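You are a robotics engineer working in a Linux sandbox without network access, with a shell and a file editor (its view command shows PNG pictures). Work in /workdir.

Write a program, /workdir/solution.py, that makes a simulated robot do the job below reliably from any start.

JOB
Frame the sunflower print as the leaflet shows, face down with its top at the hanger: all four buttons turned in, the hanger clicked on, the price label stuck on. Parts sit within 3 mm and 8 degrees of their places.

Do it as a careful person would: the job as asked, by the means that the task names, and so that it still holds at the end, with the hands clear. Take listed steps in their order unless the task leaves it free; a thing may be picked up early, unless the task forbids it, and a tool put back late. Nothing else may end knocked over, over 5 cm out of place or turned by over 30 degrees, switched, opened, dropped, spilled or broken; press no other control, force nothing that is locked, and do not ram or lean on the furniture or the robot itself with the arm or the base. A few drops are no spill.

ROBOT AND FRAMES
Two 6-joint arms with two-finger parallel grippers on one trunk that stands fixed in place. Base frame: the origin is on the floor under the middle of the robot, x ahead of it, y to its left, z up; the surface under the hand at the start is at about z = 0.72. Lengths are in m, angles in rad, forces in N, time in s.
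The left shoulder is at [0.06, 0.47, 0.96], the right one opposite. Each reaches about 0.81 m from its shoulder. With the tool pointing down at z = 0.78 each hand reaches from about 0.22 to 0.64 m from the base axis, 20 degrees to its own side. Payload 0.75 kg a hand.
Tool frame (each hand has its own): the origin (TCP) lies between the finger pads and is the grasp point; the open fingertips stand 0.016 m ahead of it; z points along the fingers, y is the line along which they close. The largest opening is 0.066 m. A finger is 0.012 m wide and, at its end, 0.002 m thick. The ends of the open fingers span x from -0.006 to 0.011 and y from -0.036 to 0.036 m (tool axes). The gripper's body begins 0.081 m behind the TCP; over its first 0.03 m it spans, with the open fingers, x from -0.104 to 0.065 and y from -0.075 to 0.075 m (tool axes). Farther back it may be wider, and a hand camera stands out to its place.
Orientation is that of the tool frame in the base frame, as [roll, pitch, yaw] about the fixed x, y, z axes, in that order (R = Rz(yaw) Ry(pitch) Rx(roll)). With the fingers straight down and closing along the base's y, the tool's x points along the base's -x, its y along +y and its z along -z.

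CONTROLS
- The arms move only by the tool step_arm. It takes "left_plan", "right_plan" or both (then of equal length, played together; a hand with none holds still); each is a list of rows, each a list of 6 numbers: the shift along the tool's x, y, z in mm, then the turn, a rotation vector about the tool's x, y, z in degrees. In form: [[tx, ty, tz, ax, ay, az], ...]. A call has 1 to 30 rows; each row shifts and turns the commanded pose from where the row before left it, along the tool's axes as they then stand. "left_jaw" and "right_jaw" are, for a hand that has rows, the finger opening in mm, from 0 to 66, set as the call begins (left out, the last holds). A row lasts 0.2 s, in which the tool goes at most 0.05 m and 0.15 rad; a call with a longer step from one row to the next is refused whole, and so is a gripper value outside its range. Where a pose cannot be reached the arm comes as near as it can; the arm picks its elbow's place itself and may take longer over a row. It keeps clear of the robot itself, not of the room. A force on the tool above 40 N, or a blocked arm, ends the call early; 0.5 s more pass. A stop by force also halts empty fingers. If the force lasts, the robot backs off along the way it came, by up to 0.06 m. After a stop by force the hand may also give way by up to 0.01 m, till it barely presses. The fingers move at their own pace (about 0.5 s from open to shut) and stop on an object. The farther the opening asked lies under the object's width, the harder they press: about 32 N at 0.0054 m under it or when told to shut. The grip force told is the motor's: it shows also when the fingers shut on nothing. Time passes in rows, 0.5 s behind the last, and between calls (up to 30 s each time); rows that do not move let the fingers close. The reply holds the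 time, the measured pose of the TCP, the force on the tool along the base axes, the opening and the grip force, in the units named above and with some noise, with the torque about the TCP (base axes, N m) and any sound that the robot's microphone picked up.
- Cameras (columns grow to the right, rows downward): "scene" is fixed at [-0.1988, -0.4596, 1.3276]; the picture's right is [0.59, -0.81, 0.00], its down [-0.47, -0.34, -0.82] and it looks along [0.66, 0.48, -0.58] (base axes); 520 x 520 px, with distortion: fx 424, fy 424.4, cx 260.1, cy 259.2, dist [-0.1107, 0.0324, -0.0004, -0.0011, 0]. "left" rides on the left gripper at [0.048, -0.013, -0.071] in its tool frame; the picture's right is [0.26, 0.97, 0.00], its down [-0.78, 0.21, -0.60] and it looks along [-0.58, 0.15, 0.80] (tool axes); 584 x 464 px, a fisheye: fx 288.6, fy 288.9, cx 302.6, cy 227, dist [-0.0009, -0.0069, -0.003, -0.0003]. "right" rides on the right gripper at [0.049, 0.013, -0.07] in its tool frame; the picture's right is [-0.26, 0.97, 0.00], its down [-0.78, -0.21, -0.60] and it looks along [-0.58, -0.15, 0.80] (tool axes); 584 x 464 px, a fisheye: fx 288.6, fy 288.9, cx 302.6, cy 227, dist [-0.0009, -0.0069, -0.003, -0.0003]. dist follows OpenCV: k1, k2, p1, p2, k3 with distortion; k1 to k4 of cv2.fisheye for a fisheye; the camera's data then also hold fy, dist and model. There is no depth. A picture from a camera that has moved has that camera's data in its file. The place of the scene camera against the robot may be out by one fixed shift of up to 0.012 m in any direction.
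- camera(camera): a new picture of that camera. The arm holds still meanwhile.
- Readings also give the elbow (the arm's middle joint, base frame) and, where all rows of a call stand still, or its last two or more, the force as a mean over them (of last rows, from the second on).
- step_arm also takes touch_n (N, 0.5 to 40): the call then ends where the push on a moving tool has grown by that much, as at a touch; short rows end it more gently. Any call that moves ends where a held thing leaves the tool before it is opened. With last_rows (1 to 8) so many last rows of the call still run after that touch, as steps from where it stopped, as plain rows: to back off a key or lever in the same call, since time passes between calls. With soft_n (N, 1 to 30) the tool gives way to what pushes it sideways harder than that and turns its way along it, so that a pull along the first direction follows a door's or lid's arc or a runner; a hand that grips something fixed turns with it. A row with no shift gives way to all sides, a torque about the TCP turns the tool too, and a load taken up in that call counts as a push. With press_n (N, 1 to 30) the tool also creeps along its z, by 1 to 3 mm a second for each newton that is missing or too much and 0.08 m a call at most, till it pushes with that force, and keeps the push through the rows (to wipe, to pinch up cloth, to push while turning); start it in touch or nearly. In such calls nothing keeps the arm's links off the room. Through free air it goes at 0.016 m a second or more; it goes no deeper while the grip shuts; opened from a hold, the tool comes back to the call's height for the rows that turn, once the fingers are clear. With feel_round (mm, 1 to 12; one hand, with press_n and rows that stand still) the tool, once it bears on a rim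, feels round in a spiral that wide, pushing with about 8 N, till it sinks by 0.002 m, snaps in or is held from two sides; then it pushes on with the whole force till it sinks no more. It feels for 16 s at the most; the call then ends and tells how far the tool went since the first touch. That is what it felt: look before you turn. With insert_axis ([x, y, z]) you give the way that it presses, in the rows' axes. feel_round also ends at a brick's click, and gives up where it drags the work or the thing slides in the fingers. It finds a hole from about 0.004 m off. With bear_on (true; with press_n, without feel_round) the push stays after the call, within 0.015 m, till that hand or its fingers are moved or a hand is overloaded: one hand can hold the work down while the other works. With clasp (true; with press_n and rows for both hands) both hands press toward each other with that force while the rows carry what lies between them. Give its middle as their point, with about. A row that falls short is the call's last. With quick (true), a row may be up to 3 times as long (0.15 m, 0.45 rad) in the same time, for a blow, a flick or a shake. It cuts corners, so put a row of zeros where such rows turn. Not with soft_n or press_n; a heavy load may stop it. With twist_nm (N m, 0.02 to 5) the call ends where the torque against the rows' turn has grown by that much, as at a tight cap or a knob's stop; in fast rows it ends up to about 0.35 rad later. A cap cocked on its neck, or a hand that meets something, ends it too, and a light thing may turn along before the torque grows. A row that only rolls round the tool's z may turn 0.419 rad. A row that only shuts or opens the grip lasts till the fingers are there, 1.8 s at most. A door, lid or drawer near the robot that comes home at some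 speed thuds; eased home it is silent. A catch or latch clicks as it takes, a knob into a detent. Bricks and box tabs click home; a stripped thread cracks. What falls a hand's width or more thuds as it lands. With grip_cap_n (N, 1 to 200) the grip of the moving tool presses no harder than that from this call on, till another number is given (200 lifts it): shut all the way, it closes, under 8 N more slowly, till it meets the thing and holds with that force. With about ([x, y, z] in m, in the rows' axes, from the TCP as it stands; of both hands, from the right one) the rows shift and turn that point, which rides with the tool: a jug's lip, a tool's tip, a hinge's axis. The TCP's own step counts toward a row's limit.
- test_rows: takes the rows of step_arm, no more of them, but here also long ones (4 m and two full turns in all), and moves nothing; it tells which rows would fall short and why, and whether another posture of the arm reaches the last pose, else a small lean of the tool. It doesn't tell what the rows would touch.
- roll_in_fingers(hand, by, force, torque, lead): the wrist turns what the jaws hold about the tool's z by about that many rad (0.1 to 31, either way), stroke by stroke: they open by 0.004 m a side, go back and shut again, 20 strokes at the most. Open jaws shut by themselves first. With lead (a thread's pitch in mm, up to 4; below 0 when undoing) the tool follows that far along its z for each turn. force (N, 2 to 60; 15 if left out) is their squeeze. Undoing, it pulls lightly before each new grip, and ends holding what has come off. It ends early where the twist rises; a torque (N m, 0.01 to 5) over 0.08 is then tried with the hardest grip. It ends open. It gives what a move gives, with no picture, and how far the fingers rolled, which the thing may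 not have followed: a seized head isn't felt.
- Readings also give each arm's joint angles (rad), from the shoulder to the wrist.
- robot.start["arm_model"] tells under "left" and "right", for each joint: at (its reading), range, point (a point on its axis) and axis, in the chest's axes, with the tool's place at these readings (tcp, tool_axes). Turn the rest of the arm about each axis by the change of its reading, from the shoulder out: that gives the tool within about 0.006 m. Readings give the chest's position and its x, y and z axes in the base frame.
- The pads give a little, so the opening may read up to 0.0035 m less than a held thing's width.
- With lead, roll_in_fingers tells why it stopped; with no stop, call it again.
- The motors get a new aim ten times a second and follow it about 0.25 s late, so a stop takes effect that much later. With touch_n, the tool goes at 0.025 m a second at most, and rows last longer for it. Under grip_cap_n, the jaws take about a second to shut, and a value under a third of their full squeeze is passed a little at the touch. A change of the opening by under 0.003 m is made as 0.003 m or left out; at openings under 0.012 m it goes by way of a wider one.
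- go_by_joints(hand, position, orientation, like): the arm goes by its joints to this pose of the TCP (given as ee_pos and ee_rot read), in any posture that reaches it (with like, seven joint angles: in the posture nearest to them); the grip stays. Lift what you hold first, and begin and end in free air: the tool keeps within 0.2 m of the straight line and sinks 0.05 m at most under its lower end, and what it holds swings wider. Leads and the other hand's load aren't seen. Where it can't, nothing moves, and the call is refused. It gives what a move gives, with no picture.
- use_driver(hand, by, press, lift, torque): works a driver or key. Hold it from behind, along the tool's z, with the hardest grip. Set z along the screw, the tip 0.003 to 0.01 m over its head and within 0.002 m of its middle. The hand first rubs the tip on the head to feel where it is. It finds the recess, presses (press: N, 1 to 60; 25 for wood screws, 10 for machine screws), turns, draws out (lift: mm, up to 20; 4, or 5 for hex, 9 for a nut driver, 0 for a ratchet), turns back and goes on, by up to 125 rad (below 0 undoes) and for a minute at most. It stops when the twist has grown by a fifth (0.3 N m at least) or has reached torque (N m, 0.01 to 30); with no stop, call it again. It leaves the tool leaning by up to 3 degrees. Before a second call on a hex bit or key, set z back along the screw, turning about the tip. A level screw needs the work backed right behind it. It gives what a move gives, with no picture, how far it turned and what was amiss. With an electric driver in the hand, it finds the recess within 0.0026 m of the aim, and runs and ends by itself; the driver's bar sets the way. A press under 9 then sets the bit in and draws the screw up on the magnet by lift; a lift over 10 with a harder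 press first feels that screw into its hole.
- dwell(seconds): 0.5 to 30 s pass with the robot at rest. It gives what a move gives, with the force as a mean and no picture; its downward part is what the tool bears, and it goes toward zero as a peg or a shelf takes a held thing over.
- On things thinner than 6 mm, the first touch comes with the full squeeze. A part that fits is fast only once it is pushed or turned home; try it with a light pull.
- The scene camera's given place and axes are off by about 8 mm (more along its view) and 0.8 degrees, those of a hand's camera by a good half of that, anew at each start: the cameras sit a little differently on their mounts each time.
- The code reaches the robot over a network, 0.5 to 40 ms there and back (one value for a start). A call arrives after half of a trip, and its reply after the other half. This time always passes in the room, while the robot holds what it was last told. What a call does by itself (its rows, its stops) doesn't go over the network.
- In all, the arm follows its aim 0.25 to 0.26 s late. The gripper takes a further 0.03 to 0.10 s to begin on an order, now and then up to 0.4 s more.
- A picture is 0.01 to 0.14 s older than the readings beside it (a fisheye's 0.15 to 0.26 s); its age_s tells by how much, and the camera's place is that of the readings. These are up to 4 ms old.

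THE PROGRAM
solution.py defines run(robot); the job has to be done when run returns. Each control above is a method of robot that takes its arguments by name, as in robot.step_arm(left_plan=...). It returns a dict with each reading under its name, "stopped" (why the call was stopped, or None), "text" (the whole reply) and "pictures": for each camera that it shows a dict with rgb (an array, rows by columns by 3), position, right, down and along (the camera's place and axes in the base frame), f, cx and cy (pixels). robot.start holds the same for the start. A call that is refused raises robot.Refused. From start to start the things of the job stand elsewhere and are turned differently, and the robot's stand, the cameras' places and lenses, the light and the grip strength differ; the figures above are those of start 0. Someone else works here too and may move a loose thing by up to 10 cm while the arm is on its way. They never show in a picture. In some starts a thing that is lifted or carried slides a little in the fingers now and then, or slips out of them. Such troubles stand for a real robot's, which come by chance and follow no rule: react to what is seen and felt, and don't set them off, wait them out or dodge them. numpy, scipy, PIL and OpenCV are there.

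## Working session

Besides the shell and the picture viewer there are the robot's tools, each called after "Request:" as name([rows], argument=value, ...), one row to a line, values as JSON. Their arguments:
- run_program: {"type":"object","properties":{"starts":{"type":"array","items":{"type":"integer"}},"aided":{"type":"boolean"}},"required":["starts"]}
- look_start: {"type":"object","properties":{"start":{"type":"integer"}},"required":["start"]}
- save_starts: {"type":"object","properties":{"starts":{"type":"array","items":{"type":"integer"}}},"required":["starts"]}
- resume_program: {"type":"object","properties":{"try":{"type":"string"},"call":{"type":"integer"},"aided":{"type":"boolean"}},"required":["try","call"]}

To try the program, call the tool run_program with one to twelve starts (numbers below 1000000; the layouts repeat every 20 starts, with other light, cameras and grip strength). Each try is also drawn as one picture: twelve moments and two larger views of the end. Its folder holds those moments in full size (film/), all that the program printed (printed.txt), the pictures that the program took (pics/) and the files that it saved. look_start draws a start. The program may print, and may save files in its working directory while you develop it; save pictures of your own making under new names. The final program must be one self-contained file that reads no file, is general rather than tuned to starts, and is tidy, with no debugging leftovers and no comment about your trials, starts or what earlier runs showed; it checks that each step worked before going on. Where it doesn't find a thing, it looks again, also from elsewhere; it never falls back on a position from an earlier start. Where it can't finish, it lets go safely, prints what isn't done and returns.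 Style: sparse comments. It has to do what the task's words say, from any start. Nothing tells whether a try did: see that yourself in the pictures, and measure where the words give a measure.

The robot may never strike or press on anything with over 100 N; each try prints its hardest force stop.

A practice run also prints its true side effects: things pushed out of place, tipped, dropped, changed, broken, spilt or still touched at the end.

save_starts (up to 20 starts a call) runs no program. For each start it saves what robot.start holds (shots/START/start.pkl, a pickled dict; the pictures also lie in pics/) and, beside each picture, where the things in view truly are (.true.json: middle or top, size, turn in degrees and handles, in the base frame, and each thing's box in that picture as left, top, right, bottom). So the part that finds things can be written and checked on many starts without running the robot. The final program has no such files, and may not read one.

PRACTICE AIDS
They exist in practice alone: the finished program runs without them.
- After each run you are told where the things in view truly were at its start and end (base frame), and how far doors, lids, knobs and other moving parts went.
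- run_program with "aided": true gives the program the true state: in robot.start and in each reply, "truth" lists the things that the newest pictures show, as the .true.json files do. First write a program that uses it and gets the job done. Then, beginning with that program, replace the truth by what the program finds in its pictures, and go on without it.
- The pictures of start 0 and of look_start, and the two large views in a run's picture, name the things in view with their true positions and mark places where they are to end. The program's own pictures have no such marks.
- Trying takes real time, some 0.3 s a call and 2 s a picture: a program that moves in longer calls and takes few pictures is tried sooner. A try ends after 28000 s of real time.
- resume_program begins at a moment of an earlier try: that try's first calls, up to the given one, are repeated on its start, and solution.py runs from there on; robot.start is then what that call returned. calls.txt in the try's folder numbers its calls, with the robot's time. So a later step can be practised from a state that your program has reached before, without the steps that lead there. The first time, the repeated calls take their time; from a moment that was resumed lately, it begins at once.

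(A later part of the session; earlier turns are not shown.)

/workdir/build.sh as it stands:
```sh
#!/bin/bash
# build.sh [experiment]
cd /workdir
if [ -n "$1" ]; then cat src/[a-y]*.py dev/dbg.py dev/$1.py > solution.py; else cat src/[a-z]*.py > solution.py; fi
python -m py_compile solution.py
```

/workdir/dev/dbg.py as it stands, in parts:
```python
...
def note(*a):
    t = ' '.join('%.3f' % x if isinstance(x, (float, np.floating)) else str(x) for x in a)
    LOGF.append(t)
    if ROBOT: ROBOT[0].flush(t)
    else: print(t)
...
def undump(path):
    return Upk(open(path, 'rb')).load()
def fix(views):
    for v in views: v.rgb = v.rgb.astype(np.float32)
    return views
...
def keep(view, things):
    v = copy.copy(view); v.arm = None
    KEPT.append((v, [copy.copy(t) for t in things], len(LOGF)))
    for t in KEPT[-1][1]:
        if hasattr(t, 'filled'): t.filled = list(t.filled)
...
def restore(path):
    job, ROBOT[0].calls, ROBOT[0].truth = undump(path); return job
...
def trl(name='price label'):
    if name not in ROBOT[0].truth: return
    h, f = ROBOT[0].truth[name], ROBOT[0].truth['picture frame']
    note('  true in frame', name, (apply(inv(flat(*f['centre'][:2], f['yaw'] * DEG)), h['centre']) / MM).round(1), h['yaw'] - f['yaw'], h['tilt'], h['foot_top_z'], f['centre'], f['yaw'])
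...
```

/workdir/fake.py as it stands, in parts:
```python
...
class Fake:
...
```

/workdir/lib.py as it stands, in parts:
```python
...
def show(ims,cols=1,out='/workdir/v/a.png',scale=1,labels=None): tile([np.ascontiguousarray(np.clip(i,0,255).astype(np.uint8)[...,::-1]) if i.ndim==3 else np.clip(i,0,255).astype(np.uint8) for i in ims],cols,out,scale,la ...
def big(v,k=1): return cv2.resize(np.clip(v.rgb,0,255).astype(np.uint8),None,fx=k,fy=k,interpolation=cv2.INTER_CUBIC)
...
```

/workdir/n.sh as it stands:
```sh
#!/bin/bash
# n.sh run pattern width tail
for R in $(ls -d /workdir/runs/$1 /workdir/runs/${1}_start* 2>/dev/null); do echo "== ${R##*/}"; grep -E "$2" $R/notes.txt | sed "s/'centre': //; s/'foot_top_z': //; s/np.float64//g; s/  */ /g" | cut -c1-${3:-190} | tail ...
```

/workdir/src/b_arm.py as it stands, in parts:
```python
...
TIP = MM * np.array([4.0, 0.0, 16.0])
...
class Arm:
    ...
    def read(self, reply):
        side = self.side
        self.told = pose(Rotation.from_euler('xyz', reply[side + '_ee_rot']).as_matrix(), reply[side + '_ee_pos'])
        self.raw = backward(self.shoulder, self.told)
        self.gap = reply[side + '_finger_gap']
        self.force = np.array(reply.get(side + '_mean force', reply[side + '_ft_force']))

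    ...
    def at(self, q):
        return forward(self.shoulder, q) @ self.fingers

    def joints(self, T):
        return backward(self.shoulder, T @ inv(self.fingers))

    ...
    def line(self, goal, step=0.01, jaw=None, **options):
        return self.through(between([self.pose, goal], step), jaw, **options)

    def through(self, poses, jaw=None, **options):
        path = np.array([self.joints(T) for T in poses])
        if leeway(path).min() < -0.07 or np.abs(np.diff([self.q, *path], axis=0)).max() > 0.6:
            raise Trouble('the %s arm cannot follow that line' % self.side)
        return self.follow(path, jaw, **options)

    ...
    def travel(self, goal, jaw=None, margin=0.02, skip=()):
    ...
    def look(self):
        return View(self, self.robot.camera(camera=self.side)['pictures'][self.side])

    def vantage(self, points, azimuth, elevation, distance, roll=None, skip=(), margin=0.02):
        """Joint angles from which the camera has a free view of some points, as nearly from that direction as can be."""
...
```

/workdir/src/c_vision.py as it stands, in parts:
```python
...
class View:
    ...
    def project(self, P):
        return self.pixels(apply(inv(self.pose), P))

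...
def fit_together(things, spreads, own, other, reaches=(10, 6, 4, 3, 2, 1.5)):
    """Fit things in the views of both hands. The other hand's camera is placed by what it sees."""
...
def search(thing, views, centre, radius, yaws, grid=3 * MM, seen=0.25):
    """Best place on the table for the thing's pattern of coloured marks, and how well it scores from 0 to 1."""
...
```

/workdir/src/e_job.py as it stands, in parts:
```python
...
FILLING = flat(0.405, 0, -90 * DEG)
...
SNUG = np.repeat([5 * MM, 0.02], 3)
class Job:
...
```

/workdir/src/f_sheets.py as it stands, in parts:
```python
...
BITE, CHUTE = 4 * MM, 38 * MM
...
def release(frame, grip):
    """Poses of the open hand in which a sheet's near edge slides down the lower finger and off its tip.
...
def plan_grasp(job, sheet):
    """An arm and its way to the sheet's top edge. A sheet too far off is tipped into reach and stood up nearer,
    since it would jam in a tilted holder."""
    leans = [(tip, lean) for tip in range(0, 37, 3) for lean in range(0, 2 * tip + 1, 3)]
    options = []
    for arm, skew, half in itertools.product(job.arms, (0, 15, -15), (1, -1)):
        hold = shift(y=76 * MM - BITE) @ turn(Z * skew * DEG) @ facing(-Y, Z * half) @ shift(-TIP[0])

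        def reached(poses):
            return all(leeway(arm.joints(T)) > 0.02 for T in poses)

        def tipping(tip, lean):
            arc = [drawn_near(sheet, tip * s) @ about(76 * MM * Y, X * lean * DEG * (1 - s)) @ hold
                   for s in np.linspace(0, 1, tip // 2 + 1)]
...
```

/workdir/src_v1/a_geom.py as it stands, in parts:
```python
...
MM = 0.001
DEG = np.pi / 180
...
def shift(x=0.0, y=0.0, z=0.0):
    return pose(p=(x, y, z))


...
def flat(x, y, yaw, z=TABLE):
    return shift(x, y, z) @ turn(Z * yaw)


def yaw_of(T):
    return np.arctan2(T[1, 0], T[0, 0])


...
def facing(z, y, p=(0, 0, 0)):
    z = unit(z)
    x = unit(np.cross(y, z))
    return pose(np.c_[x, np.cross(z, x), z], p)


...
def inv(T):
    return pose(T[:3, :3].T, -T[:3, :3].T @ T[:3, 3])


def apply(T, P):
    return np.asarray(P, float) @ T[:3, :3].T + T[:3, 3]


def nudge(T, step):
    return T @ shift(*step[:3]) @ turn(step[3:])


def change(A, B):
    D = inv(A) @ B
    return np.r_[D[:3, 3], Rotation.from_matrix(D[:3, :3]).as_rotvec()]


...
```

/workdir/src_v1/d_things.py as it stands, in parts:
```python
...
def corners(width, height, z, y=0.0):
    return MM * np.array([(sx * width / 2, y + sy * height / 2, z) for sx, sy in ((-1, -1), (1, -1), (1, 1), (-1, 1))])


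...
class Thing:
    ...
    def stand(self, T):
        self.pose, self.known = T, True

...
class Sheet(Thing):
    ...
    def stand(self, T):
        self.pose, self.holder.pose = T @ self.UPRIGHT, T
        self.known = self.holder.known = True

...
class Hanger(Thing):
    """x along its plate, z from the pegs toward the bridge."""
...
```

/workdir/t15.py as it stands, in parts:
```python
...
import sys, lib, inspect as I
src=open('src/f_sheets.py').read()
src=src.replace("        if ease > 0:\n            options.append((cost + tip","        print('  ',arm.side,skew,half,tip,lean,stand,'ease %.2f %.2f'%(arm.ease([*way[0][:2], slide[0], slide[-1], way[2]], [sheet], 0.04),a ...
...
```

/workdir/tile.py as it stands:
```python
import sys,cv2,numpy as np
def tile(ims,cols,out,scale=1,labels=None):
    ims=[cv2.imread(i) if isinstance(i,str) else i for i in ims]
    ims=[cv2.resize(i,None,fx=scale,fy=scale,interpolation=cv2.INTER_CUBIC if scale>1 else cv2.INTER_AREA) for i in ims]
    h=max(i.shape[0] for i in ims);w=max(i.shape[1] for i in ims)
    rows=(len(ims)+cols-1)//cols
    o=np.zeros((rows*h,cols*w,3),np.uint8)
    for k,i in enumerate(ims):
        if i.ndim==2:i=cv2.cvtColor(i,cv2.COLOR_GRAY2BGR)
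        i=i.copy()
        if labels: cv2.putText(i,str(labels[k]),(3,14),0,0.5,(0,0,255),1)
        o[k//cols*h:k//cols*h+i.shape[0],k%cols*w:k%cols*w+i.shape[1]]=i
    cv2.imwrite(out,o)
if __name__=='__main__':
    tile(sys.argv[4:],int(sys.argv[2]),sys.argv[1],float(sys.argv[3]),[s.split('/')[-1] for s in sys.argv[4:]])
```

View /workdir/v/a.png

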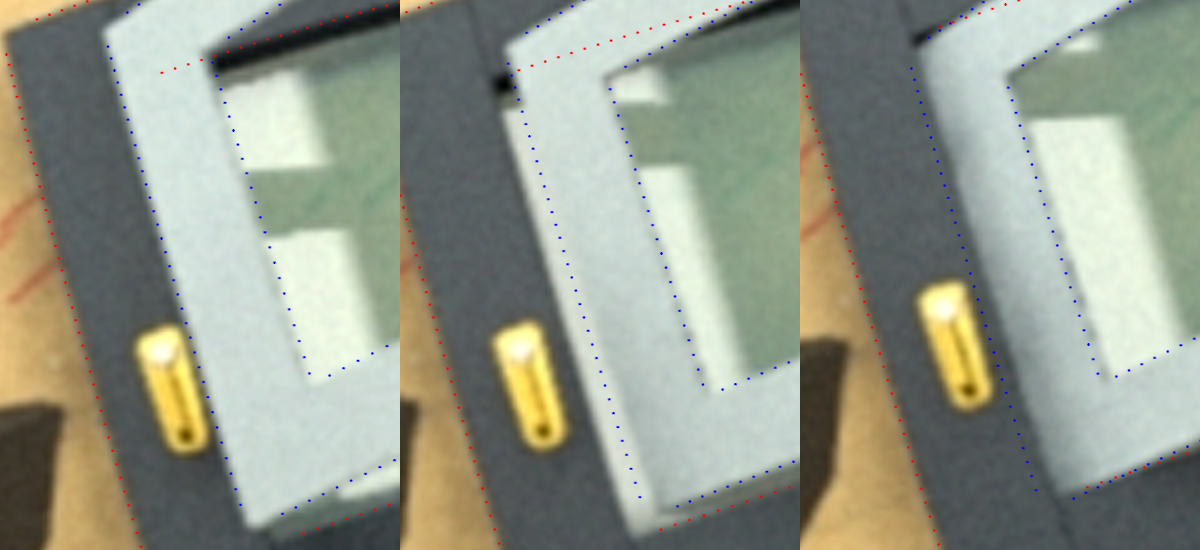

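```bash
cd /workdir && cat > t32.py <<'E'
from lib import *
import sys
def calls(run):
    return [l for l in open(run + '/notes.txt').read().split('\n') if l.startswith('[') and not any(w in l for w in ('] STOPPED', '] SHORT', '] SOUND', ']   moved'))]
for run in sorted(glob.glob('runs/054_*')):
    K = undump(run + '/kept.pkl'); L = calls(run); seq = {}
    W = [(v, th) for v, th, n in K if '] watch' in L[n - 1] and len(th) == 2 and isinstance(th[1], Sheet)]
    for (own, th), (other, _) in zip(W[::2], W[1::2]): seq.setdefault(th[1].name, []).append((own, other, th))
    out = []
    for name, S in seq.items():
        grip = None; res = []
        for k, (own, other, (frame, sheet)) in enumerate(S[:4]):
            fix([own, other]); old = apply(inv(frame.pose) @ sheet.pose, corners(102, 152, sheet.thickness / 2 / MM)[:2]) / MM
            if grip is not None:
                sheet.pose = own.pose @ grip
                sh = fit_together([frame, sheet], [SNUG, [2 * MM, 2 * MM, 0.15 * MM, 0.002, 0.002, 0.03]], own, other)
            grip = inv(own.pose) @ sheet.pose
            c = apply(inv(frame.pose) @ sheet.pose, corners(102, 152, sheet.thickness / 2 / MM)[:2]) / MM
        out.append('%s x%.1f y%.0f,%.0f z%.1f,%.1f (%.1f,%.1f) %.2f' % (name[:1], c[:, 0].mean(), *c[:, 1], *(c[:, 2] - frame.floor / MM), *(old[:, 2] - frame.floor / MM), sh[1]))
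    print(run[-3:], ' | '.join(out))
E
python t32.py
```

```text
100 g x-1.1 y76,76 z0.5,0.9 (-0.4,-0.5) 0.95 | w x1.7 y74,75 z-2.9,-1.4 (3.2,2.3) 0.84 | s x0.8 y74,76 z0.3,0.7 (1.7,1.6) 0.99 | b x-1.2 y77,75 z2.0,-0.3 (-0.0,0.3) 0.63
101 g x0.0 y75,75 z-0.8,-0.7 (-0.4,-0.1) 0.82 | w x0.1 y76,75 z-0.6,1.1 (8.1,5.9) 0.89 | s x0.6 y75,76 z0.4,0.5 (0.9,0.8) 1.00 | b x-2.1 y75,75 z1.9,0.7 (4.4,3.0) 0.64
102 g x-0.3 y75,76 z0.9,0.2 (0.5,-0.1) 0.88 | w x-0.2 y76,75 z0.8,1.7 (7.0,5.9) 0.89 | s x0.5 y75,76 z-0.1,-0.1 (0.2,-0.2) 1.00 | b x-0.7 y77,75 z2.3,0.7 (-0.3,-0.1) 0.65
103 g x-0.2 y76,77 z1.0,2.0 (-1.1,-1.4) 0.80 | w x0.3 y76,75 z-1.5,1.5 (6.2,6.5) 0.89 | s x-1.0 y75,76 z-0.2,-0.2 (0.4,0.1) 1.00 | b x-2.2 y76,75 z5.2,3.8 (5.0,3.3) 0.62
104 g x0.1 y75,76 z-0.0,-0.1 (-0.5,-0.6) 0.89 | w x0.1 y76,75 z-1.7,1.0 (5.5,5.0) 0.87 | s x-0.8 y76,75 z0.3,0.3 (-0.1,-0.1) 1.00 | b x-0.6 y76,75 z1.0,0.2 (-0.8,-0.5) 0.68
105 g x-0.2 y75,77 z1.5,2.3 (0.3,0.5) 0.85 | w x0.7 y75,75 z-4.4,-1.6 (2.7,3.8) 0.88 | s x0.6 y75,76 z0.2,0.3 (0.5,0.2) 1.00 | b x-1.4 y76,75 z1.2,-0.8 (2.0,1.4) 0.70
106 g x-1.3 y75,74 z-1.3,-2.2 (-1.0,-1.6) 0.96 | w x0.9 y74,76 z-1.5,0.1 (4.8,3.0) 0.83 | s x0.8 y75,76 z0.4,0.7 (1.1,1.4) 1.00 | b x0.2 y75,75 z-0.4,-0.6 (1.9,1.4) 0.50
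107 g x-0.2 y76,77 z1.3,2.0 (-0.1,-0.8) 0.93 | w x0.6 y75,75 z2.1,2.3 (2.1,2.7) 0.91 | s x0.9 y74,76 z0.8,1.9 (1.7,2.1) 1.00 | b x-1.4 y74,73 z1.2,0.3 (4.1,3.3) 0.49
108 g x0.1 y75,76 z-0.5,-0.2 (-0.8,-1.1) 0.94 | w x1.5 y74,75 z-2.5,-0.9 (2.8,2.4) 0.86 | s x0.9 y75,75 z0.9,1.1 (1.4,1.7) 1.00 | b x-0.8 y74,73 z1.1,-0.2 (1.3,1.2) 0.64
109 g x-0.2 y75,75 z0.2,1.0 (-0.4,-0.1) 0.89 | w x0.1 y74,75 z-2.7,1.5 (6.1,6.2) 0.84 | s x0.5 y74,76 z-0.0,0.2 (0.2,0.2) 1.00 | b x-2.2 y74,74 z0.8,-0.3 (4.3,2.9) 0.54
```

```bash
cd /workdir && ./n.sh 054_start109 'watch|NOT ENT|settle|inspect|true in|coax|stroked|plan' 200 | tail -24; ./n.sh 054_start107 'watch|NOT ENT|settle|inspect|true in|coax|stroked|plan' 200 | tail -45 | head -28
```

```text
[226 440s] true in frame sunflower print [-0. 0. 11.] 0.000 0 [0.73, 0.732] [0.405, 0.005, 0.728] -89.000
[229 452s] plan right (-15, -1, 12, 18, 54)
[255 506s] watch [1. 0.79] [-1.4 -2.6 1.1 -1.2 1.6 22. ] corners [[-48.9, 82.5, 45.9], [53.0, 78.9, 47.1]] frame [408.7 4.3 720.8] -89.438
[261 513s] settle 0.433
[263 513s] watch [0.98 0.84] [ 0.4 -0.7 0.8 -2.8 -1.9 -4. ] corners [[-54.7, 70.7, 31.2], [46.6, 70.8, 19.3]] frame [408.1 4.3 719.8] -89.418
[272 522s] settle 1.958
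[274 522s] watch [0.96 0.78] [ 0.1 -0.4 -0.8 5.8 2.1 1.3] corners [[-53.8, 71.0, 21.7], [47.6, 71.2, 11.4]] frame [408.6 4.1 719.7] -89.335
[277 526s] watch [0.97 0.79] [-0.4 -0.2 -0.8 37.2 -3.3 -6.7] corners [[-53.3, 76.1, 16.0], [48.7, 76.2, 14.6]] frame [411.5 4. 719.9] -88.929
[277 526s] NOT ENTERED
[284 534s] settle 0.392
[286 534s] watch [0.97 0.79] [ 1.2 1.1 2. -34.7 1.2 3.5] corners [[-55.2, 67.4, 27.9], [46.2, 67.4, 16.6]] frame [411. 2.1 718.9] -89.053
[293 541s] settle 0.548
[295 541s] watch [0.96 0.76] [-0.6 -0.6 -0.6 -0.6 1.6 -0.7] corners [[-54.2, 70.4, 22.2], [47.3, 70.6, 11.9]] frame [411.3 2.4 719.2] -88.890
[298 545s] watch [0.93 0.72] [-0.5 -0.2 -0. -1.8 0.2 -4.4] corners [[-50.8, 75.3, 11.2], [51.2, 75.5, 11.3]] frame [413.5 2.8 719.6] -88.431
[307 568s] inspect [0.89 0.91] [0.9 0.9 0.89 0.9 0.89 0.89] xy [-0.3 -4.4] z [4.2 4.6 5.3 4.9] frame [411.6 5.4 719.9]
[307 568s] true in frame backing board [ 0.1 -5. 18. ] 2.000 0 [0.736, 0.739] [0.407, 0.007, 0.728] -91.000
[319 592s] coax [-1. -0. -0.] 53.768 1.526
[320 593s] stroked [-58.364 0.3482 19.4197] [-57.5504 0. 17.8811]
[326 609s] inspect [0.95 0.87] [0.87 0.87 0.87 0.87 0.88 0.87] xy [-0.1 -3.9] z [1.1 0.9 4.3 4.4] frame [411.5 5.8 720.4]
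[326 609s] true in frame backing board [ 0.1 -5. 16. ] 0.000 2 [0.732, 0.739] [0.407, 0.007, 0.728] -91.000
[338 633s] coax [-0. -1. -0.] 80.389 1.087
[339 635s] stroked [ -1.1424 -81.6218 17.479 ] [ 0. -81.604 15. ]
[344 648s] inspect [0.96 1. ] [1. 1. 1. 1. 1. 1.] xy [ 0.4 -0.3] z [ 0.5 -0.2 -0.1 0.6] frame [411.2 5.8 720.6]
[344 648s] true in frame backing board [ 1. 0. 13.] 0.000 0 [0.732, 0.735] [0.407, 0.007, 0.728] -91.000
[174 384s] inspect [1. 1.] [1. 1. 1. 1. 1. 1.] xy [0.4 0.2] z [0.9 0.7 0.7 0.9] frame [410.6 -1.9 720. ]
[174 384s] true in frame sunflower print [ 1. 0.1 11. ] 0.000 0 [0.73, 0.732] [0.408, 0.0, 0.728] -94.000
[177 393s] plan right (-15, -1, 18, 30, 84)
[194 438s] watch [0.99 0.69] [ -0.3 -2.3 1. -0.4 -12.9 6.1] corners [[-52.1, 77.6, 48.0], [49.9, 76.9, 46.3]] frame [410.7 -1.3 719.5] -94.082
[195 441s] settle 0.908
[197 441s] watch [0.99 0.87] [ 0.7 4.6 1.1 -3.1 6.8 -1.2] corners [[-46.7, 65.5, 20.5], [54.5, 66.2, 33.2]] frame [410.9 -1. 719.2] -94.083
[206 450s] settle 2.493
[208 450s] watch [0.97 0.81] [-0.1 -0.1 -0.4 3. 1. -5. ] corners [[-49.1, 70.5, 13.8], [52.4, 70.4, 23.8]] frame [411.1 -0.9 719.6] -93.922
[211 454s] watch [0.98 0.76] [-0.4 1.2 -1.6 36.4 -3.7 -3. ] corners [[-53.2, 76.0, 15.8], [48.8, 76.0, 15.0]] frame [415.4 2.8 719.3] -93.506
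[211 454s] NOT ENTERED
[220 463s] settle 1.814
[222 463s] watch [0.97 0.84] [ 0.1 -0.6 2.2 -28.6 5.3 3.1] corners [[-47.1, 68.6, 16.6], [54.1, 69.0, 28.8]] frame [415.3 2.2 719.2] -93.713
[231 473s] settle 1.492
[233 473s] watch [0.96 0.83] [-0.3 -0.6 0. -0.6 3.6 -0.1] corners [[-45.3, 70.6, 11.6], [56.0, 69.9, 23.2]] frame [415.6 2.6 719.3] -93.609
[236 476s] watch [0.92 0.65] [ 0.4 -0.2 -0.6 5.3 4.7 4.7] corners [[-51.9, 75.7, 11.8], [50.1, 75.5, 12.4]] frame [420.1 5.8 719.5] -93.336
[245 499s] inspect [0.86 0.92] [0.93 0.92 0.93 0.93 0.92 0.92] xy [-0.6 -3.8] z [4.3 4.8 5.2 4.8] frame [416.3 9.8 719.8]
[245 499s] true in frame backing board [-0.5 -4.1 18. ] 2.000 0 [0.736, 0.739] [0.413, 0.011, 0.728] -97.000
[257 526s] coax [-1. -0. -0.] 53.730 0.917
[258 528s] stroked [-59.7683 -1.0654 19.9186] [-57.5504 -0. 17.8811]
[264 543s] inspect [0.86 0.95] [0.94 0.94 0.94 0.94 0.94 0.94] xy [ 0.5 -4. ] z [4.6 4.5 4.8 4.8] frame [415.8 9.2 719.6]
[264 543s] true in frame backing board [ 0.6 -5. 18. ] 1.000 0 [0.736, 0.739] [0.413, 0.011, 0.728] -97.000
[276 567s] coax [-0. -1. -0.] 81.118 2.209
[277 569s] stroked [ -1.2508 -83.1381 19.1703] [ -0. -81.604 15. ]
[283 584s] inspect [0.87 0.87] [0.85 0.85 0.85 0.85 0.84 0.84] xy [-0. -2.4] z [ 0.2 -0. 4.7 5. ] frame [415.7 9.5 719.8]
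[283 584s] true in frame backing board [ 0.5 -4. 15. ] 1.000 2 [0.732, 0.739] [0.413, 0.011, 0.728] -97.000
[295 608s] coax [-0. -1. -0.] 78.946 1.335
[296 610s] stroked [ -1.6217 -82.9586 18.3685] [ -0. -81.604 16.5 ]
[302 626s] inspect [0.87 0.91] [0.86 0.86 0.85 0.86 0.85 0.85] xy [-0.1 -2.7] z [0.4 0.1 4.7 5. ] frame [416.4 9.4 719.7]
```

```bash
cd /workdir && for r in runs/054_*; do echo ${r##*start} $(grep -E '\] plan' $r/notes.txt | cut -d' ' -f4- | tr -d ' ' | tr '\n' ' '); done; grep -h "dumped entered3" runs/054_start107/notes.txt runs/054_start109/notes.txt; cat dev/r5.py; cat > dev/r8.py <<'E'
import traceback
@experiment
def run(robot):
    job = restore('/workdir/runs/054_start107/entered3.pkl')
    arm = job.right
    frame, (sheet, grip) = job.frame, arm.load
    note('grip', grip.round(3).tolist())
    *way, out = release(frame, grip)
    arm.load, sheet.known, sheet.contrast = None, False, (0.5, 0.5, -0.4)
    other = arm.other
    other.travel(other.vantage(apply(frame.pose, corners(102, 152, 16)), yaw_of(frame.pose) + 180 * DEG, 25 * DEG, 0.2))
    def see():
        keep(other.look(), [frame]); trl(sheet.name)
    see()
    arm.grip(CHUTE); see()
    for k in (0, 4, 8, 11):
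        arm.through(way[k:k + (4 if k < 8 else 3)], free=False); see()
    arm.line(nudge(way[-1], change(way[-1], out) / 2), 0.0015); see()
    arm.line(out, 0.0015); see()
E
./build.sh r8
```

```text
100 left(0,1,0,0,0) right(0,-1,0,0,0) left(0,1,3,6,0) right(0,-1,0,0,0)
101 left(0,1,0,0,0) right(0,-1,0,0,0) left(0,-1,0,0,0) right(0,-1,0,0,0)
102 left(0,1,0,0,0) right(0,-1,0,0,0) left(0,-1,0,0,0) right(0,-1,0,0,0)
103 left(0,1,0,0,0) right(0,-1,0,0,0) left(0,1,0,0,0) right(0,-1,3,6,0)
104 left(0,1,0,0,0) right(0,-1,0,0,0) left(0,1,0,0,0) right(0,-1,6,12,24)
105 left(0,-1,0,0,0) right(0,-1,0,0,0) left(0,1,0,0,0) right(0,-1,0,0,0)
106 left(0,-1,0,0,0) right(0,-1,0,0,0) left(0,1,0,0,0) right(0,-1,0,0,0)
107 left(0,1,0,0,0) right(0,-1,0,0,0) left(0,-1,3,6,0) right(-15,-1,18,30,84)
108 left(0,-1,0,0,0) right(0,-1,0,0,0) left(0,1,9,15,30) right(0,-1,0,0,0)
109 left(0,1,0,0,0) right(0,-1,3,3,0) left(0,-1,0,0,0) right(-15,-1,12,18,54)
[236 476s] dumped entered3
[298 545s] dumped entered3
CANT = 35*DEG
def rel(name):
    h, f = ROBOT[0].truth[name], ROBOT[0].truth['picture frame']
    return (apply(inv(flat(*f['centre'][:2], f['yaw'] * DEG)), h['centre']) / MM).round(1), h['yaw'] - f['yaw'], h['tilt'], h['foot_top_z'], f['centre']
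@experiment
def run(robot):
    job = restore('/workdir/runs/044_start6/entered2.pkl')
    arm = job.left if job.left.load else job.right
    frame, (sheet, grip) = job.frame, arm.load
    other = arm.other
    *way, out = release(frame, grip)
    tip = TIP + Y * CHUTE / 2 * np.sign(grip[1, 2])
    way = [T @ about(tip, Z * CANT * s) for T, s in zip(way, np.linspace(0, 1, 14))]
    arm.load = None
    arm.grip(CHUTE)
    for k in (4, 9, 14):
        arm.through(way[max(k - 5, 0):k], free=False)
        keep(other.look(), [frame]); note('REL', k, rel(sheet.name), apply(inv(frame.pose) @ arm.pose, tip) / MM)
    for d in (3, 6, 9, 12, 15, 18, 22):
        arm.line(frame.pose @ shift(y=-d * MM) @ inv(frame.pose) @ way[-1], 0.002)
        keep(other.look(), [frame]); note('REL', d, rel(sheet.name), apply(inv(frame.pose) @ arm.pose, tip) / MM)
```

Request:
resume_program(try="054_start107", call=236, aided=true)

```text
start 107: the program ran to its end; ended at 498 s after 17 calls; force stops 0; side effects: none; picture: runs/055_start107/film.png
truly, at the start (base frame, m): picture frame middle [0.476, 0.002, 0.728], turned -82.0 degrees; glass pane middle [0.496, 0.304, 0.802], turned -83.0 degrees; window mat middle [0.516, -0.334, 0.802], turned -114.0 degrees; sunflower print middle [0.634, 0.315, 0.802], turned -107.0 degrees; backing board middle [0.732, -0.311, 0.802], turned -99.0 degrees; price label middle [0.31, -0.364, 0.795], turned -81.0 degrees; picture hanger middle [0.311, 0.279, 0.725], turned -180.0 degrees; left turn button middle [0.47, 0.062, 0.741], turned to 0.0 degrees (shut 0.0, open 90.0); top turn button middle [0.398, -0.061, 0.741], turned to 0.0 degrees (shut 0.0, open 90.0); right turn button middle [0.482, -0.058, 0.741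], turned to 0.0 degrees (shut 0.0, open 90.0); hanger block middle [0.39, 0.24, 0.729], turned -90.0 degrees; label feeder middle [0.355, -0.357, 0.757], turned -81.0 degrees; bottom turn button middle [0.558, 0.033, 0.741], turned to 0.0 degrees (shut 0.0, open 90.0); sheet holder middle [0.515, -0.333, 0.731], turned -114.0 degrees; sheet holder middle [0.497, 0.304, 0.731], turned -83.0 degrees
truly, at the end (base frame, m): picture frame middle [0.419, 0.009, 0.728], turned -95.0 degrees; window mat middle [0.42, 0.009, 0.729], turned -95.0 degrees; backing board middle [0.42, 0.009, 0.733], turned -95.0 degrees; price label middle [0.31, -0.364, 0.795], turned -81.0 degrees; picture hanger middle [0.311, 0.279, 0.725], turned -180.0 degrees; top turn button middle [0.33, -0.035, 0.741], turned to 0.0 degrees (shut 0.0, open 90.0); left turn button middle [0.427, 0.069, 0.741], turned to 0.0 degrees (shut 0.0, open 90.0); right turn button middle [0.412, -0.051, 0.741], turned to 0.0 degrees (shut 0.0, open 90.0); bottom turn button middle [0.507, 0.021, 0.741], turned to 0.0 degrees (shut 0.0, open 90.0); hanger block middle [0.39, 0.24, 0.729], turned -90.0 degrees; sheet holder middle [0.497, 0.305, 0.731], turned -83.0 degrees; sheet holder middle [0.635, 0.315, 0.731], turned -107.0 degrees; label feeder middle [0.355, -0.357, 0.757], turned -81.0 degrees; framing leaflet middle [0.816, -0.01, 0.853], turned -88.0 degrees; sheet holder middle [0.515, -0.334, 0.731], turned -115.0 degrees; sheet holder middle [0.649, -0.297, 0.731], turned -100.0 degrees
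truly, parts that move: left turn button turns from 0 (shut) to 90 (open) degrees: 0 at the start, 0 to 0 on the way, 0 at the end; top turn button turns from 0 (shut) to 90 (open) degrees: 0 at the start, 0 to 0 on the way, 0 at the end; right turn button turns from 0 (shut) to 90 (open) degrees: 0 at the start, 0 to 0 on the way, 0 at the end; bottom turn button turns from 0 (shut) to 90 (open) degrees: 0 at the start, 0 to 0 on the way, 0 at the end
```

```bash
cd /workdir && ./n.sh 055 'true in|grip|CRASH' 200; rm -f v/a.png; python - <<'E'
from lib import *
K = undump('runs/055_start107/kept.pkl')
ims=[]
for v,th,n in K:
    fix([v]); c=v.project(th[0].centre+Z*0.04).astype(int); ims.append(big(v,1.5)[int(max(c[1]-120,0)*1.5):int((c[1]+120)*1.5), int(max(c[0]-150,0)*1.5):int((c[0]+150)*1.5)])
show(ims,4)
E
```

```text
== 055_start107
[236 476s] grip [[-0.965, 0.263, -0.008, -0.014], [0.005, -0.012, -1.0, -0.002], [-0.263, -0.965, 0.01, 0.068], [0.0, 0.0, 0.0, 1.0]]
[239 484s] true in frame backing board [-0.5 10. 51. ] 0.000 30 [0.732, 0.811] [0.417, 0.007, 0.728] -93.000
[241 486s] true in frame backing board [-0.3 6. 43. ] 0.000 23 [0.732, 0.795] [0.417, 0.007, 0.728] -93.000
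[243 487s] true in frame backing board [-0.2 4. 39. ] 0.000 20 [0.732, 0.786] [0.417, 0.007, 0.728] -93.000
[245 489s] true in frame backing board [-1.2 2.9 35. ] 0.000 17 [0.732, 0.779] [0.417, 0.007, 0.728] -93.000
[247 491s] true in frame backing board [-0.1 2. 32. ] 0.000 14 [0.732, 0.772] [0.417, 0.007, 0.728] -93.000
[249 492s] true in frame backing board [-0.2 2. 28. ] 0.000 11 [0.732, 0.764] [0.419, 0.009, 0.728] -95.000
[251 495s] true in frame backing board [ 1. 0.1 20. ] 1.000 5 [0.732, 0.749] [0.42, 0.009, 0.728] -95.000
[253 498s] true in frame backing board [-0.1 1. 13. ] 0.000 0 [0.732, 0.735] [0.419, 0.009, 0.728] -95.000
```

View /workdir/v/a.png

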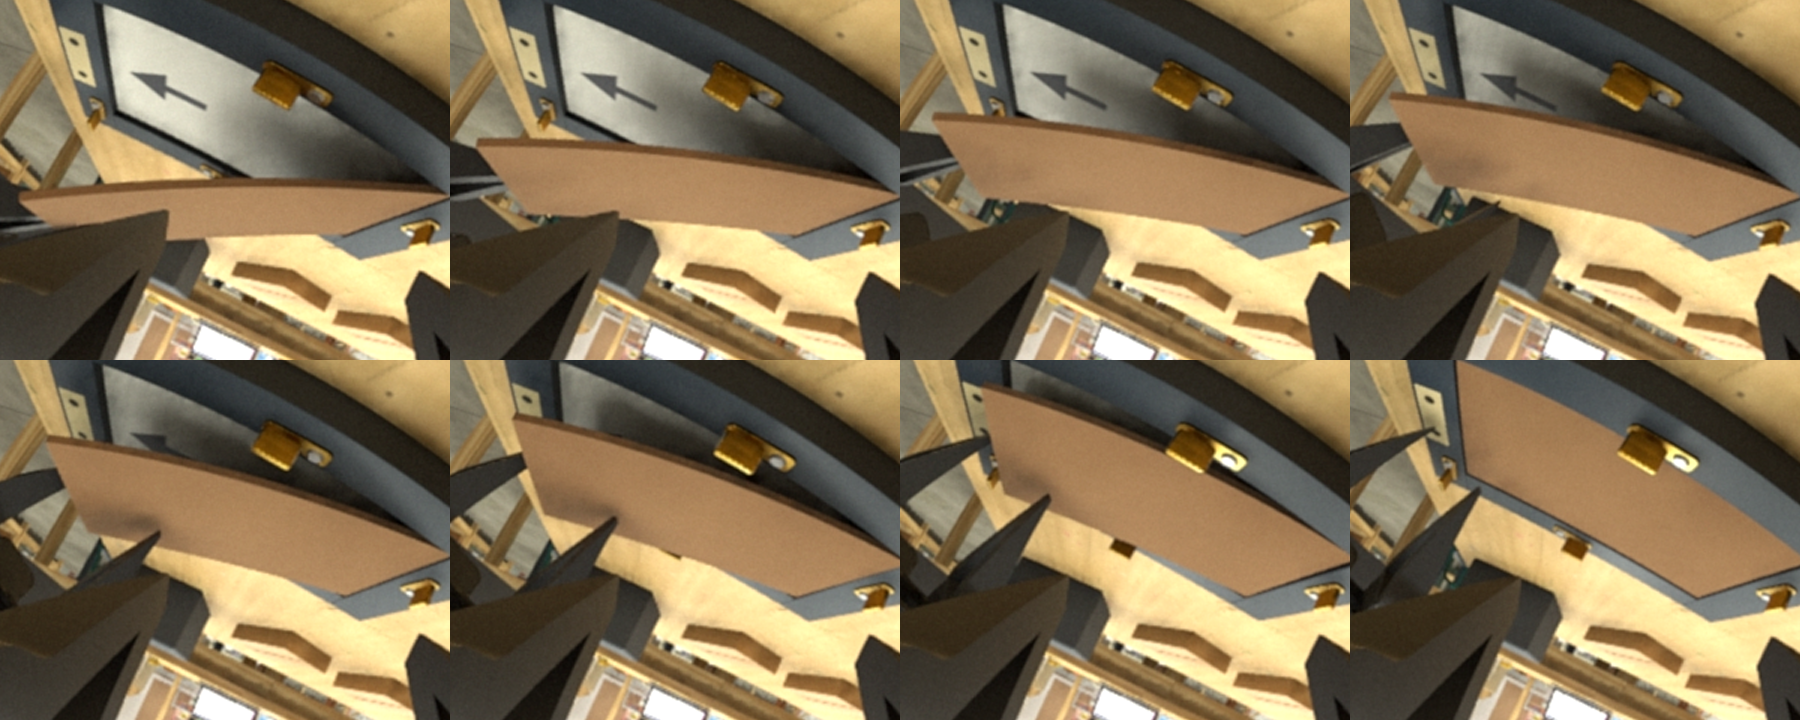

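```bash
cd /workdir && cat > t33.py <<'E'
from lib import *
import re
for run in sorted(glob.glob('runs/054_*')):
    L = open(run + '/notes.txt').read().split('\n'); out = []
    for k in range(4):
        job, n, truth = undump(run + '/entered%d.pkl' % k); f = truth['picture frame']
        l = next(l for l in L if 'true in frame' in l and int(l[1:].split()[0]) > n)
        m = re.search(r'\[([^\[]*)\] (\S+)$', l); c = eval(m.group(1))
        out.append('%3.0f %3.0f %3.0f' % ((c[0] - f['centre'][0]) / MM, (c[1] - f['centre'][1]) / MM, float(m.group(2)) - f['yaw']))
    print(run[-3:], ' | '.join(out))
E
python t33.py; ls shots/0; python - <<'E'
import json,glob
for k in range(20):
    T={}
    for f in glob.glob('/workdir/shots/%d/pics/*.true.json'%k):
        for t in json.load(open(f)) if isinstance(json.load(open(f)),list) else json.load(open(f))['things']: T[t['name']]=t
    print(k,' '.join('%s %.2f %.2f %.0f |'%(n.split()[-1][:5],*T[n]['centre'][:2],T[n]['yaw']) for n in ('sunflower print','backing board','picture hanger','hanger block','price label') if n in T))
E
```

```text
100   0  -2   2 |  -9   2  -2 |  -1  -1   1 |  -2   1  -1
101  -3  -3   2 |  -2   2   0 |  -1  -2  -2 |  -2   2  -2
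102  -3  -2   1 |  -2   1   0 |  -2   0  -1 |  -3   3  -1
103  -1  -2   1 |  -2   0  -1 |  -3  -2   1 |   0   0  -3
104  -1  -2   1 |  -3   1  -1 |  -4  -4   2 |  -1   1   0
105   2   0   1 |  -4   3  -1 |  -4  -2   2 |  -3   1  -2
106  -4   2  -1 |  -4   3  -1 |   2  -1   1 |  -3   2  -1
107   2   0   1 |  -5   2  -1 |  -1   0  -3 |  -4   4  -4
108   0   2  -1 |  -3   2  -1 |  -1  -1   1 |  -1   1  -1
109  -4  -4   2 |  -3   1  -1 |  -2   0  -2 |  -3   3  -3
pics
start.pkl
0 print 0.64 0.32 -94 | board 0.59 -0.30 -93 | hange 0.36 0.14 173 | block 0.34 0.29 -90 | label 0.28 -0.32 -69 |
1 print 0.52 0.42 -87 | board 0.53 -0.32 -94 | hange 0.31 0.22 50 | block 0.29 0.34 -90 | label 0.26 -0.31 -59 |
2 print 0.57 0.31 -60 | board 0.59 -0.29 -85 | hange 0.30 0.18 14 | block 0.34 0.29 -90 | label 0.32 -0.34 -110 |
3 print 0.61 0.33 -85 | board 0.60 -0.27 -89 | hange 0.31 0.20 -143 | block 0.34 0.29 -90 | label 0.32 -0.29 -93 |
4 print 0.59 0.33 -126 | board 0.66 -0.33 -83 | hange 0.31 0.21 -42 | block 0.34 0.29 -90 | label 0.32 -0.28 -122 |
5 print 0.55 0.34 -95 | board 0.60 -0.37 -108 | hange 0.26 0.16 61 | block 0.34 0.29 -90 | label 0.32 -0.30 -124 |
6 print 0.58 0.31 -83 | board 0.53 -0.30 -91 | hange 0.39 0.12 -97 | block 0.29 0.29 -90 | label 0.26 -0.28 -92 |
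7 print 0.63 0.32 -107 | board 0.73 -0.31 -99 | hange 0.31 0.28 -180 | block 0.39 0.24 -90 | label 0.31 -0.36 -81 |
8 print 0.64 0.24 -101 | board 0.58 -0.28 -87 | hange 0.43 0.19 -12 | block 0.34 0.29 -90 | label 0.30 -0.32 -103 |
9 print 0.58 0.41 -66 | board 0.63 -0.14 -102 | hange 0.28 0.25 -67 | block 0.34 0.34 -90 | label 0.31 -0.27 -114 |
10 print 0.62 0.32 -86 | board 0.62 -0.33 -67 | hange 0.28 0.17 175 | block 0.34 0.29 -90 | label 0.28 -0.34 -74 |
11 print 0.56 0.32 -90 | board 0.65 -0.29 -70 | hange 0.38 0.21 115 | block 0.34 0.29 -90 | label 0.27 -0.27 -93 |
12 print 0.59 0.36 -74 | board 0.67 -0.20 -65 | hange 0.34 0.17 -170 | block 0.34 0.34 -90 | label 0.32 -0.27 -100 |
13 print 0.59 0.41 -66 | board 0.68 -0.27 -79 | hange 0.41 0.11 -155 | block 0.34 0.34 -90 | label 0.30 -0.31 -60 |
14 print 0.69 0.36 -79 | board 0.71 -0.26 -103 | hange 0.33 0.24 89 | block 0.39 0.34 -90 | label 0.35 -0.27 -121 |
15 print 0.57 0.34 -86 | board 0.68 -0.17 -59 | hange 0.32 0.35 114 | block 0.39 0.34 -90 | label 0.33 -0.27 -111 |
16 print 0.58 0.36 -87 | board 0.61 -0.28 -55 | hange 0.38 0.19 18 | block 0.34 0.29 -90 | label 0.29 -0.34 -66 |
17 print 0.56 0.31 -87 | board 0.66 -0.25 -117 | hange 0.40 0.23 56 | block 0.34 0.29 -90 | label 0.25 -0.33 -90 |
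18 print 0.54 0.34 -98 | board 0.61 -0.34 -85 | hange 0.28 0.31 -15 | block 0.34 0.29 -90 | label 0.31 -0.34 -106 |
19 print 0.56 0.37 -102 | board 0.67 -0.32 -128 | hange 0.38 0.19 -47 | block 0.34 0.29 -90 | label 0.26 -0.36 -92 |
```

```bash
cd /workdir && cat > t34.py <<'E'
from lib import *
for run in sorted(glob.glob('runs/054_*')):
    lags = undump(run + '/lags.pkl'); out = []
    for k in range(4):
        job, n, truth = undump(run + '/entered%d.pkl' % k)
        arm = job.left if job.left.load else job.right
        i = next(i for i, l in enumerate(lags) if l[0] == arm.side and np.abs(l[1] - arm.q).max() < 2e-3 and len(l[2]) == 3 and len(lags[i+1][2]) == 16)
        grip = arm.load[1]; tip = TIP + Y * np.sign(grip[1, 2]) * CHUTE / 2
        *way, o = release(job.frame, grip)
        F = inv(job.frame.pose)
        e = [(apply(F @ arm.at(lags[i + j][3]), tip) - apply(F @ T, tip)) / MM for j, T in ((1, way[-1]), (2, o))]
        out.append('%4.1f %4.1f %4.1f >%4.1f %4.1f %4.1f' % (*e[0], *e[1]))
    print(run[-3:], ' | '.join(out))
print(apply(F @ way[-1], tip) / MM, [(apply(F @ T, tip) / MM).round(1).tolist() for T in way[::3]])
E
python t34.py
```

```text
100  2.1 -0.5  2.3 > 1.4 -0.4 -0.4 |  0.4 -2.4 -2.4 > 0.9  1.1 -1.1 |  0.1 -2.3 -1.0 >-0.5 -0.9 -1.0 | -0.3 -1.5  0.0 > 0.8  1.1 -0.3
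101  1.5 -1.2  1.6 > 0.4 -0.5 -1.1 |  1.9 -1.0 -1.4 > 0.2  0.5 -1.4 |  1.7  0.7  0.6 >-1.2 -0.1 -1.4 | -1.5 -2.5 -0.6 > 0.0  0.3 -0.1
102  2.2 -1.1  1.2 > 1.0  0.2 -0.5 | -1.3 -2.0 -0.6 >-0.9 -0.1 -0.5 |  1.2 -2.0  1.0 >-0.7 -0.7 -1.1 | -0.7 -1.5  0.4 > 1.7  0.8 -1.0
103  2.7 -1.9  1.5 > 1.1 -0.2  1.1 |  0.8 -1.2 -1.5 >-0.8  0.9 -0.3 |  2.4 -1.6 -0.5 >-0.7 -0.0 -1.5 | -1.2 -0.5 -0.4 >-0.5  1.5  0.8
104  1.3 -0.2  1.0 >-1.7 -0.7 -1.3 | -0.4 -0.7  0.2 > 0.4 -0.1 -0.6 |  1.9 -1.1  1.5 >-1.1 -1.1 -1.9 |  0.1 -2.1  0.7 > 0.1 -0.3  0.9
105  2.7 -0.7 -0.4 > 1.2 -0.1  1.3 |  1.3 -1.9 -0.0 > 0.6 -1.1 -1.7 | -0.4 -2.4 -0.7 >-0.3 -0.5 -1.6 | -0.3 -1.6 -1.5 > 2.1  0.1 -0.6
106  1.5 -0.4  0.0 >-0.1  1.5 -1.0 | -0.6  0.5  1.6 > 0.3  0.5 -1.5 |  3.3 -0.8  2.0 > 2.1 -0.2 -1.3 | -2.6 -0.8  1.1 > 1.1 -0.1 -0.8
107  1.6 -1.0  0.7 > 2.3  1.6  1.7 | -1.6 -1.0 -0.1 >-1.4  0.5 -0.5 |  1.1  1.5  2.2 > 0.7 -1.1  0.1 | -5.0 -1.0  5.6 >-1.9  1.8  0.9
108 -0.5  0.6  1.8 >-0.8  0.9 -0.8 | -0.8 -0.8 -0.3 > 2.7 -0.7 -1.6 |  0.9 -1.0  0.6 > 0.8 -0.6 -2.0 | -0.6 -2.4  0.1 > 0.3  1.0 -1.2
109 -0.1 -0.7  0.1 >-2.5  0.0 -2.9 | -0.9  0.3 -0.3 > 0.1  1.1 -0.4 |  1.0  0.3  1.0 > 0.3  2.2 -1.2 | -3.2 -1.1  4.9 >-0.6 -1.2 -0.4
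[ -2.3079 -64.6293  21.2884] [[-2.3, -49.4, 64.3], [-2.3, -53.4, 54.4], [-2.3, -57.1, 44.4], [-2.3, -60.6, 34.5], [-2.3, -63.7, 24.6]]
```

```bash
cd /workdir && cat fake.py | head -40; cat t28.py | head -30
```

```text
from lib import *
class Fake:
    class Refused(Exception): pass
    def __init__(s,k):
        s.start=pickle.load(open(f'/workdir/shots/{k}/start.pkl','rb')); s.T={n:pose(Rotation.from_euler('xyz',s.start[n+'_ee_rot']).as_matrix(),s.start[n+'_ee_pos']) for n in ('left','right')}; s.rows=0; s.gap={'left':.066,'right':.066}
    def reply(s):
        r={'stopped':None,'text':''}
        for n,T in s.T.items(): r.update({n+'_ee_pos':T[:3,3],n+'_ee_rot':Rotation.from_matrix(T[:3,:3]).as_euler('xyz'),n+'_finger_gap':s.gap[n],n+'_ft_force':[0,0,0]})
        return r
    def go_by_joints(s,**k): return s.reply()
    def step_arm(s,**k):
        for n in s.T:
            for row in k.get(n+'_plan',[]): s.T[n]=nudge(s.T[n],np.array(row)*np.repeat([MM,DEG],3)); s.rows+=1
            if n+'_jaw' in k: s.gap[n]=k[n+'_jaw']*MM
        return s.reply()
from lib import *
job,_,_=undump('/workdir/runs/043_start1/filled.pkl')
frame=job.frame
for arm in job.arms: arm.raw=arm.joints(facing(-Z, Y, (0.3, 0.38 * arm.sign, 0.99)))-arm.offset
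def hand(hold,name,angle,height=0.): return shift(z=height) @ button_pose(frame, name, angle) @ hold
for x in (0.41,0.43,0.45,0.47):
  for yaw in (-95,-80):
    frame.pose=flat(x,0,yaw*DEG); out=[]
    for name in BUTTONS:
        o=[]
        for arm, half, lean in itertools.product(job.arms, (1, -1), (0, 15, -15, 25, -25, 35, -35,45,-45)):
            hold = shift((12 - lean / 15) * MM, 0, 3.5 * MM) @ turn(Y * lean * DEG) @ facing(-Z, Y * half)
            hold = hold @ shift(*-TIP) @ shift(z=-5 * MM * abs(np.sin(lean * DEG)))
            poses = [hand(hold,name, 0, 0.04)] + [hand(hold,name, a) for a in np.linspace(0, 93*DEG, 5)] + [hand(hold,name, 93*DEG, 0.04)]
            o.append((round(float(arm.ease(poses, [frame], 0.024, margin=0) * (1 - abs(lean) / 55)),2), arm.side[0], half,lean))
        out.append((name,max(o)))
    print(x,yaw,out)
```

```bash
cd /workdir && cat > sim.py <<'E'
from fake import *
import json
def truth(k):
    T={}
    for f in glob.glob('/workdir/shots/%d/pics/*.true.json'%k):
        d=json.load(open(f))
        for t in d if isinstance(d,list) else d['things']: T[t['name']]=t
    return T
def make(k, noise=0, seed=0):
    job=Job(Fake(k)); T=truth(k); r=np.random.default_rng(seed)
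    def P(n): t=T[n]; return flat(t['centre'][0]+noise*r.normal()*3*MM,t['centre'][1]+noise*r.normal()*3*MM,t['yaw']*DEG)
    job.unseen.known=False; job.frame.stand(FILLING)
    for s in job.sheets: s.stand(P(s.name))
    job.feeder.stand(P('price label')@shift(y=0.045))
    job.leaflet.stand(P('framing leaflet') if 'framing leaflet' in T else flat(0.77,-0.05,-90*DEG))
    job.hanger.pose=P('picture hanger')@shift(y=2.5*MM)@Hanger.ON_SIDE
    for arm in job.arms:
        arm.offset=r.normal(size=6)*0.02*noise
        arm.raw=arm.joints(facing(-Z, Y, (0.3, 0.38 * arm.sign, 0.99)))-arm.offset
    return job
E
cat > t35.py <<'E'
from sim import *
import sys
src=open('src/f_sheets.py').read().replace('(0, 15, -15), (1, -1)', sys.argv[1]+', (1, -1)'); exec(src)
def note(*a):
    if a[0]=='plan': out.append('%s%s'%(a[1][0],str(a[2]).replace(' ','')))
for k in range(20):
    job=make(k); out=[]
    for s in job.sheets:
        try: plan_grasp(job,s)
        except Trouble as e: out.append('FAIL')
        s.known=False; job.frame.filled.append(s)
    print(k,*out[2:],'FAIL' in out[:2])
E
python t35.py '(0,)'
```

```text
0 l(0,1,3,6,6) r(0,-1,0,0,0) False
1 l(0,1,0,0,0) r(0,-1,0,0,0) False
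2 l(0,1,0,0,0) r(0,-1,0,0,0) False
3 l(0,1,0,0,0) r(0,-1,3,3,0) False
4 l(0,1,0,0,0) r(0,-1,6,12,24) False
5 l(0,1,0,0,0) r(0,-1,0,0,0) False
6 l(0,1,0,0,0) r(0,-1,0,0,0) False
7 l(0,-1,3,6,6) r(0,-1,21,36,108) False
8 l(0,1,9,15,36) r(0,-1,0,0,0) False
9 l(0,1,0,0,0) r(0,-1,18,33,108) False
10 l(0,1,3,3,0) r(0,-1,3,3,0) False
11 l(0,1,0,0,0) r(0,1,9,12,30) False
12 l(0,1,0,0,0) r(0,1,15,27,78) False
13 l(0,1,0,0,0) r(0,-1,12,21,60) False
14 l(0,1,12,18,48) FAIL False
15 l(0,1,0,0,0) r(0,1,18,33,96) False
16 l(0,1,0,0,0) r(0,-1,3,6,0) False
17 l(0,1,0,0,0) r(0,-1,15,27,84) False
18 l(0,1,0,0,0) r(0,-1,0,0,0) False
19 l(0,1,0,0,0) r(0,-1,15,24,72) False
```

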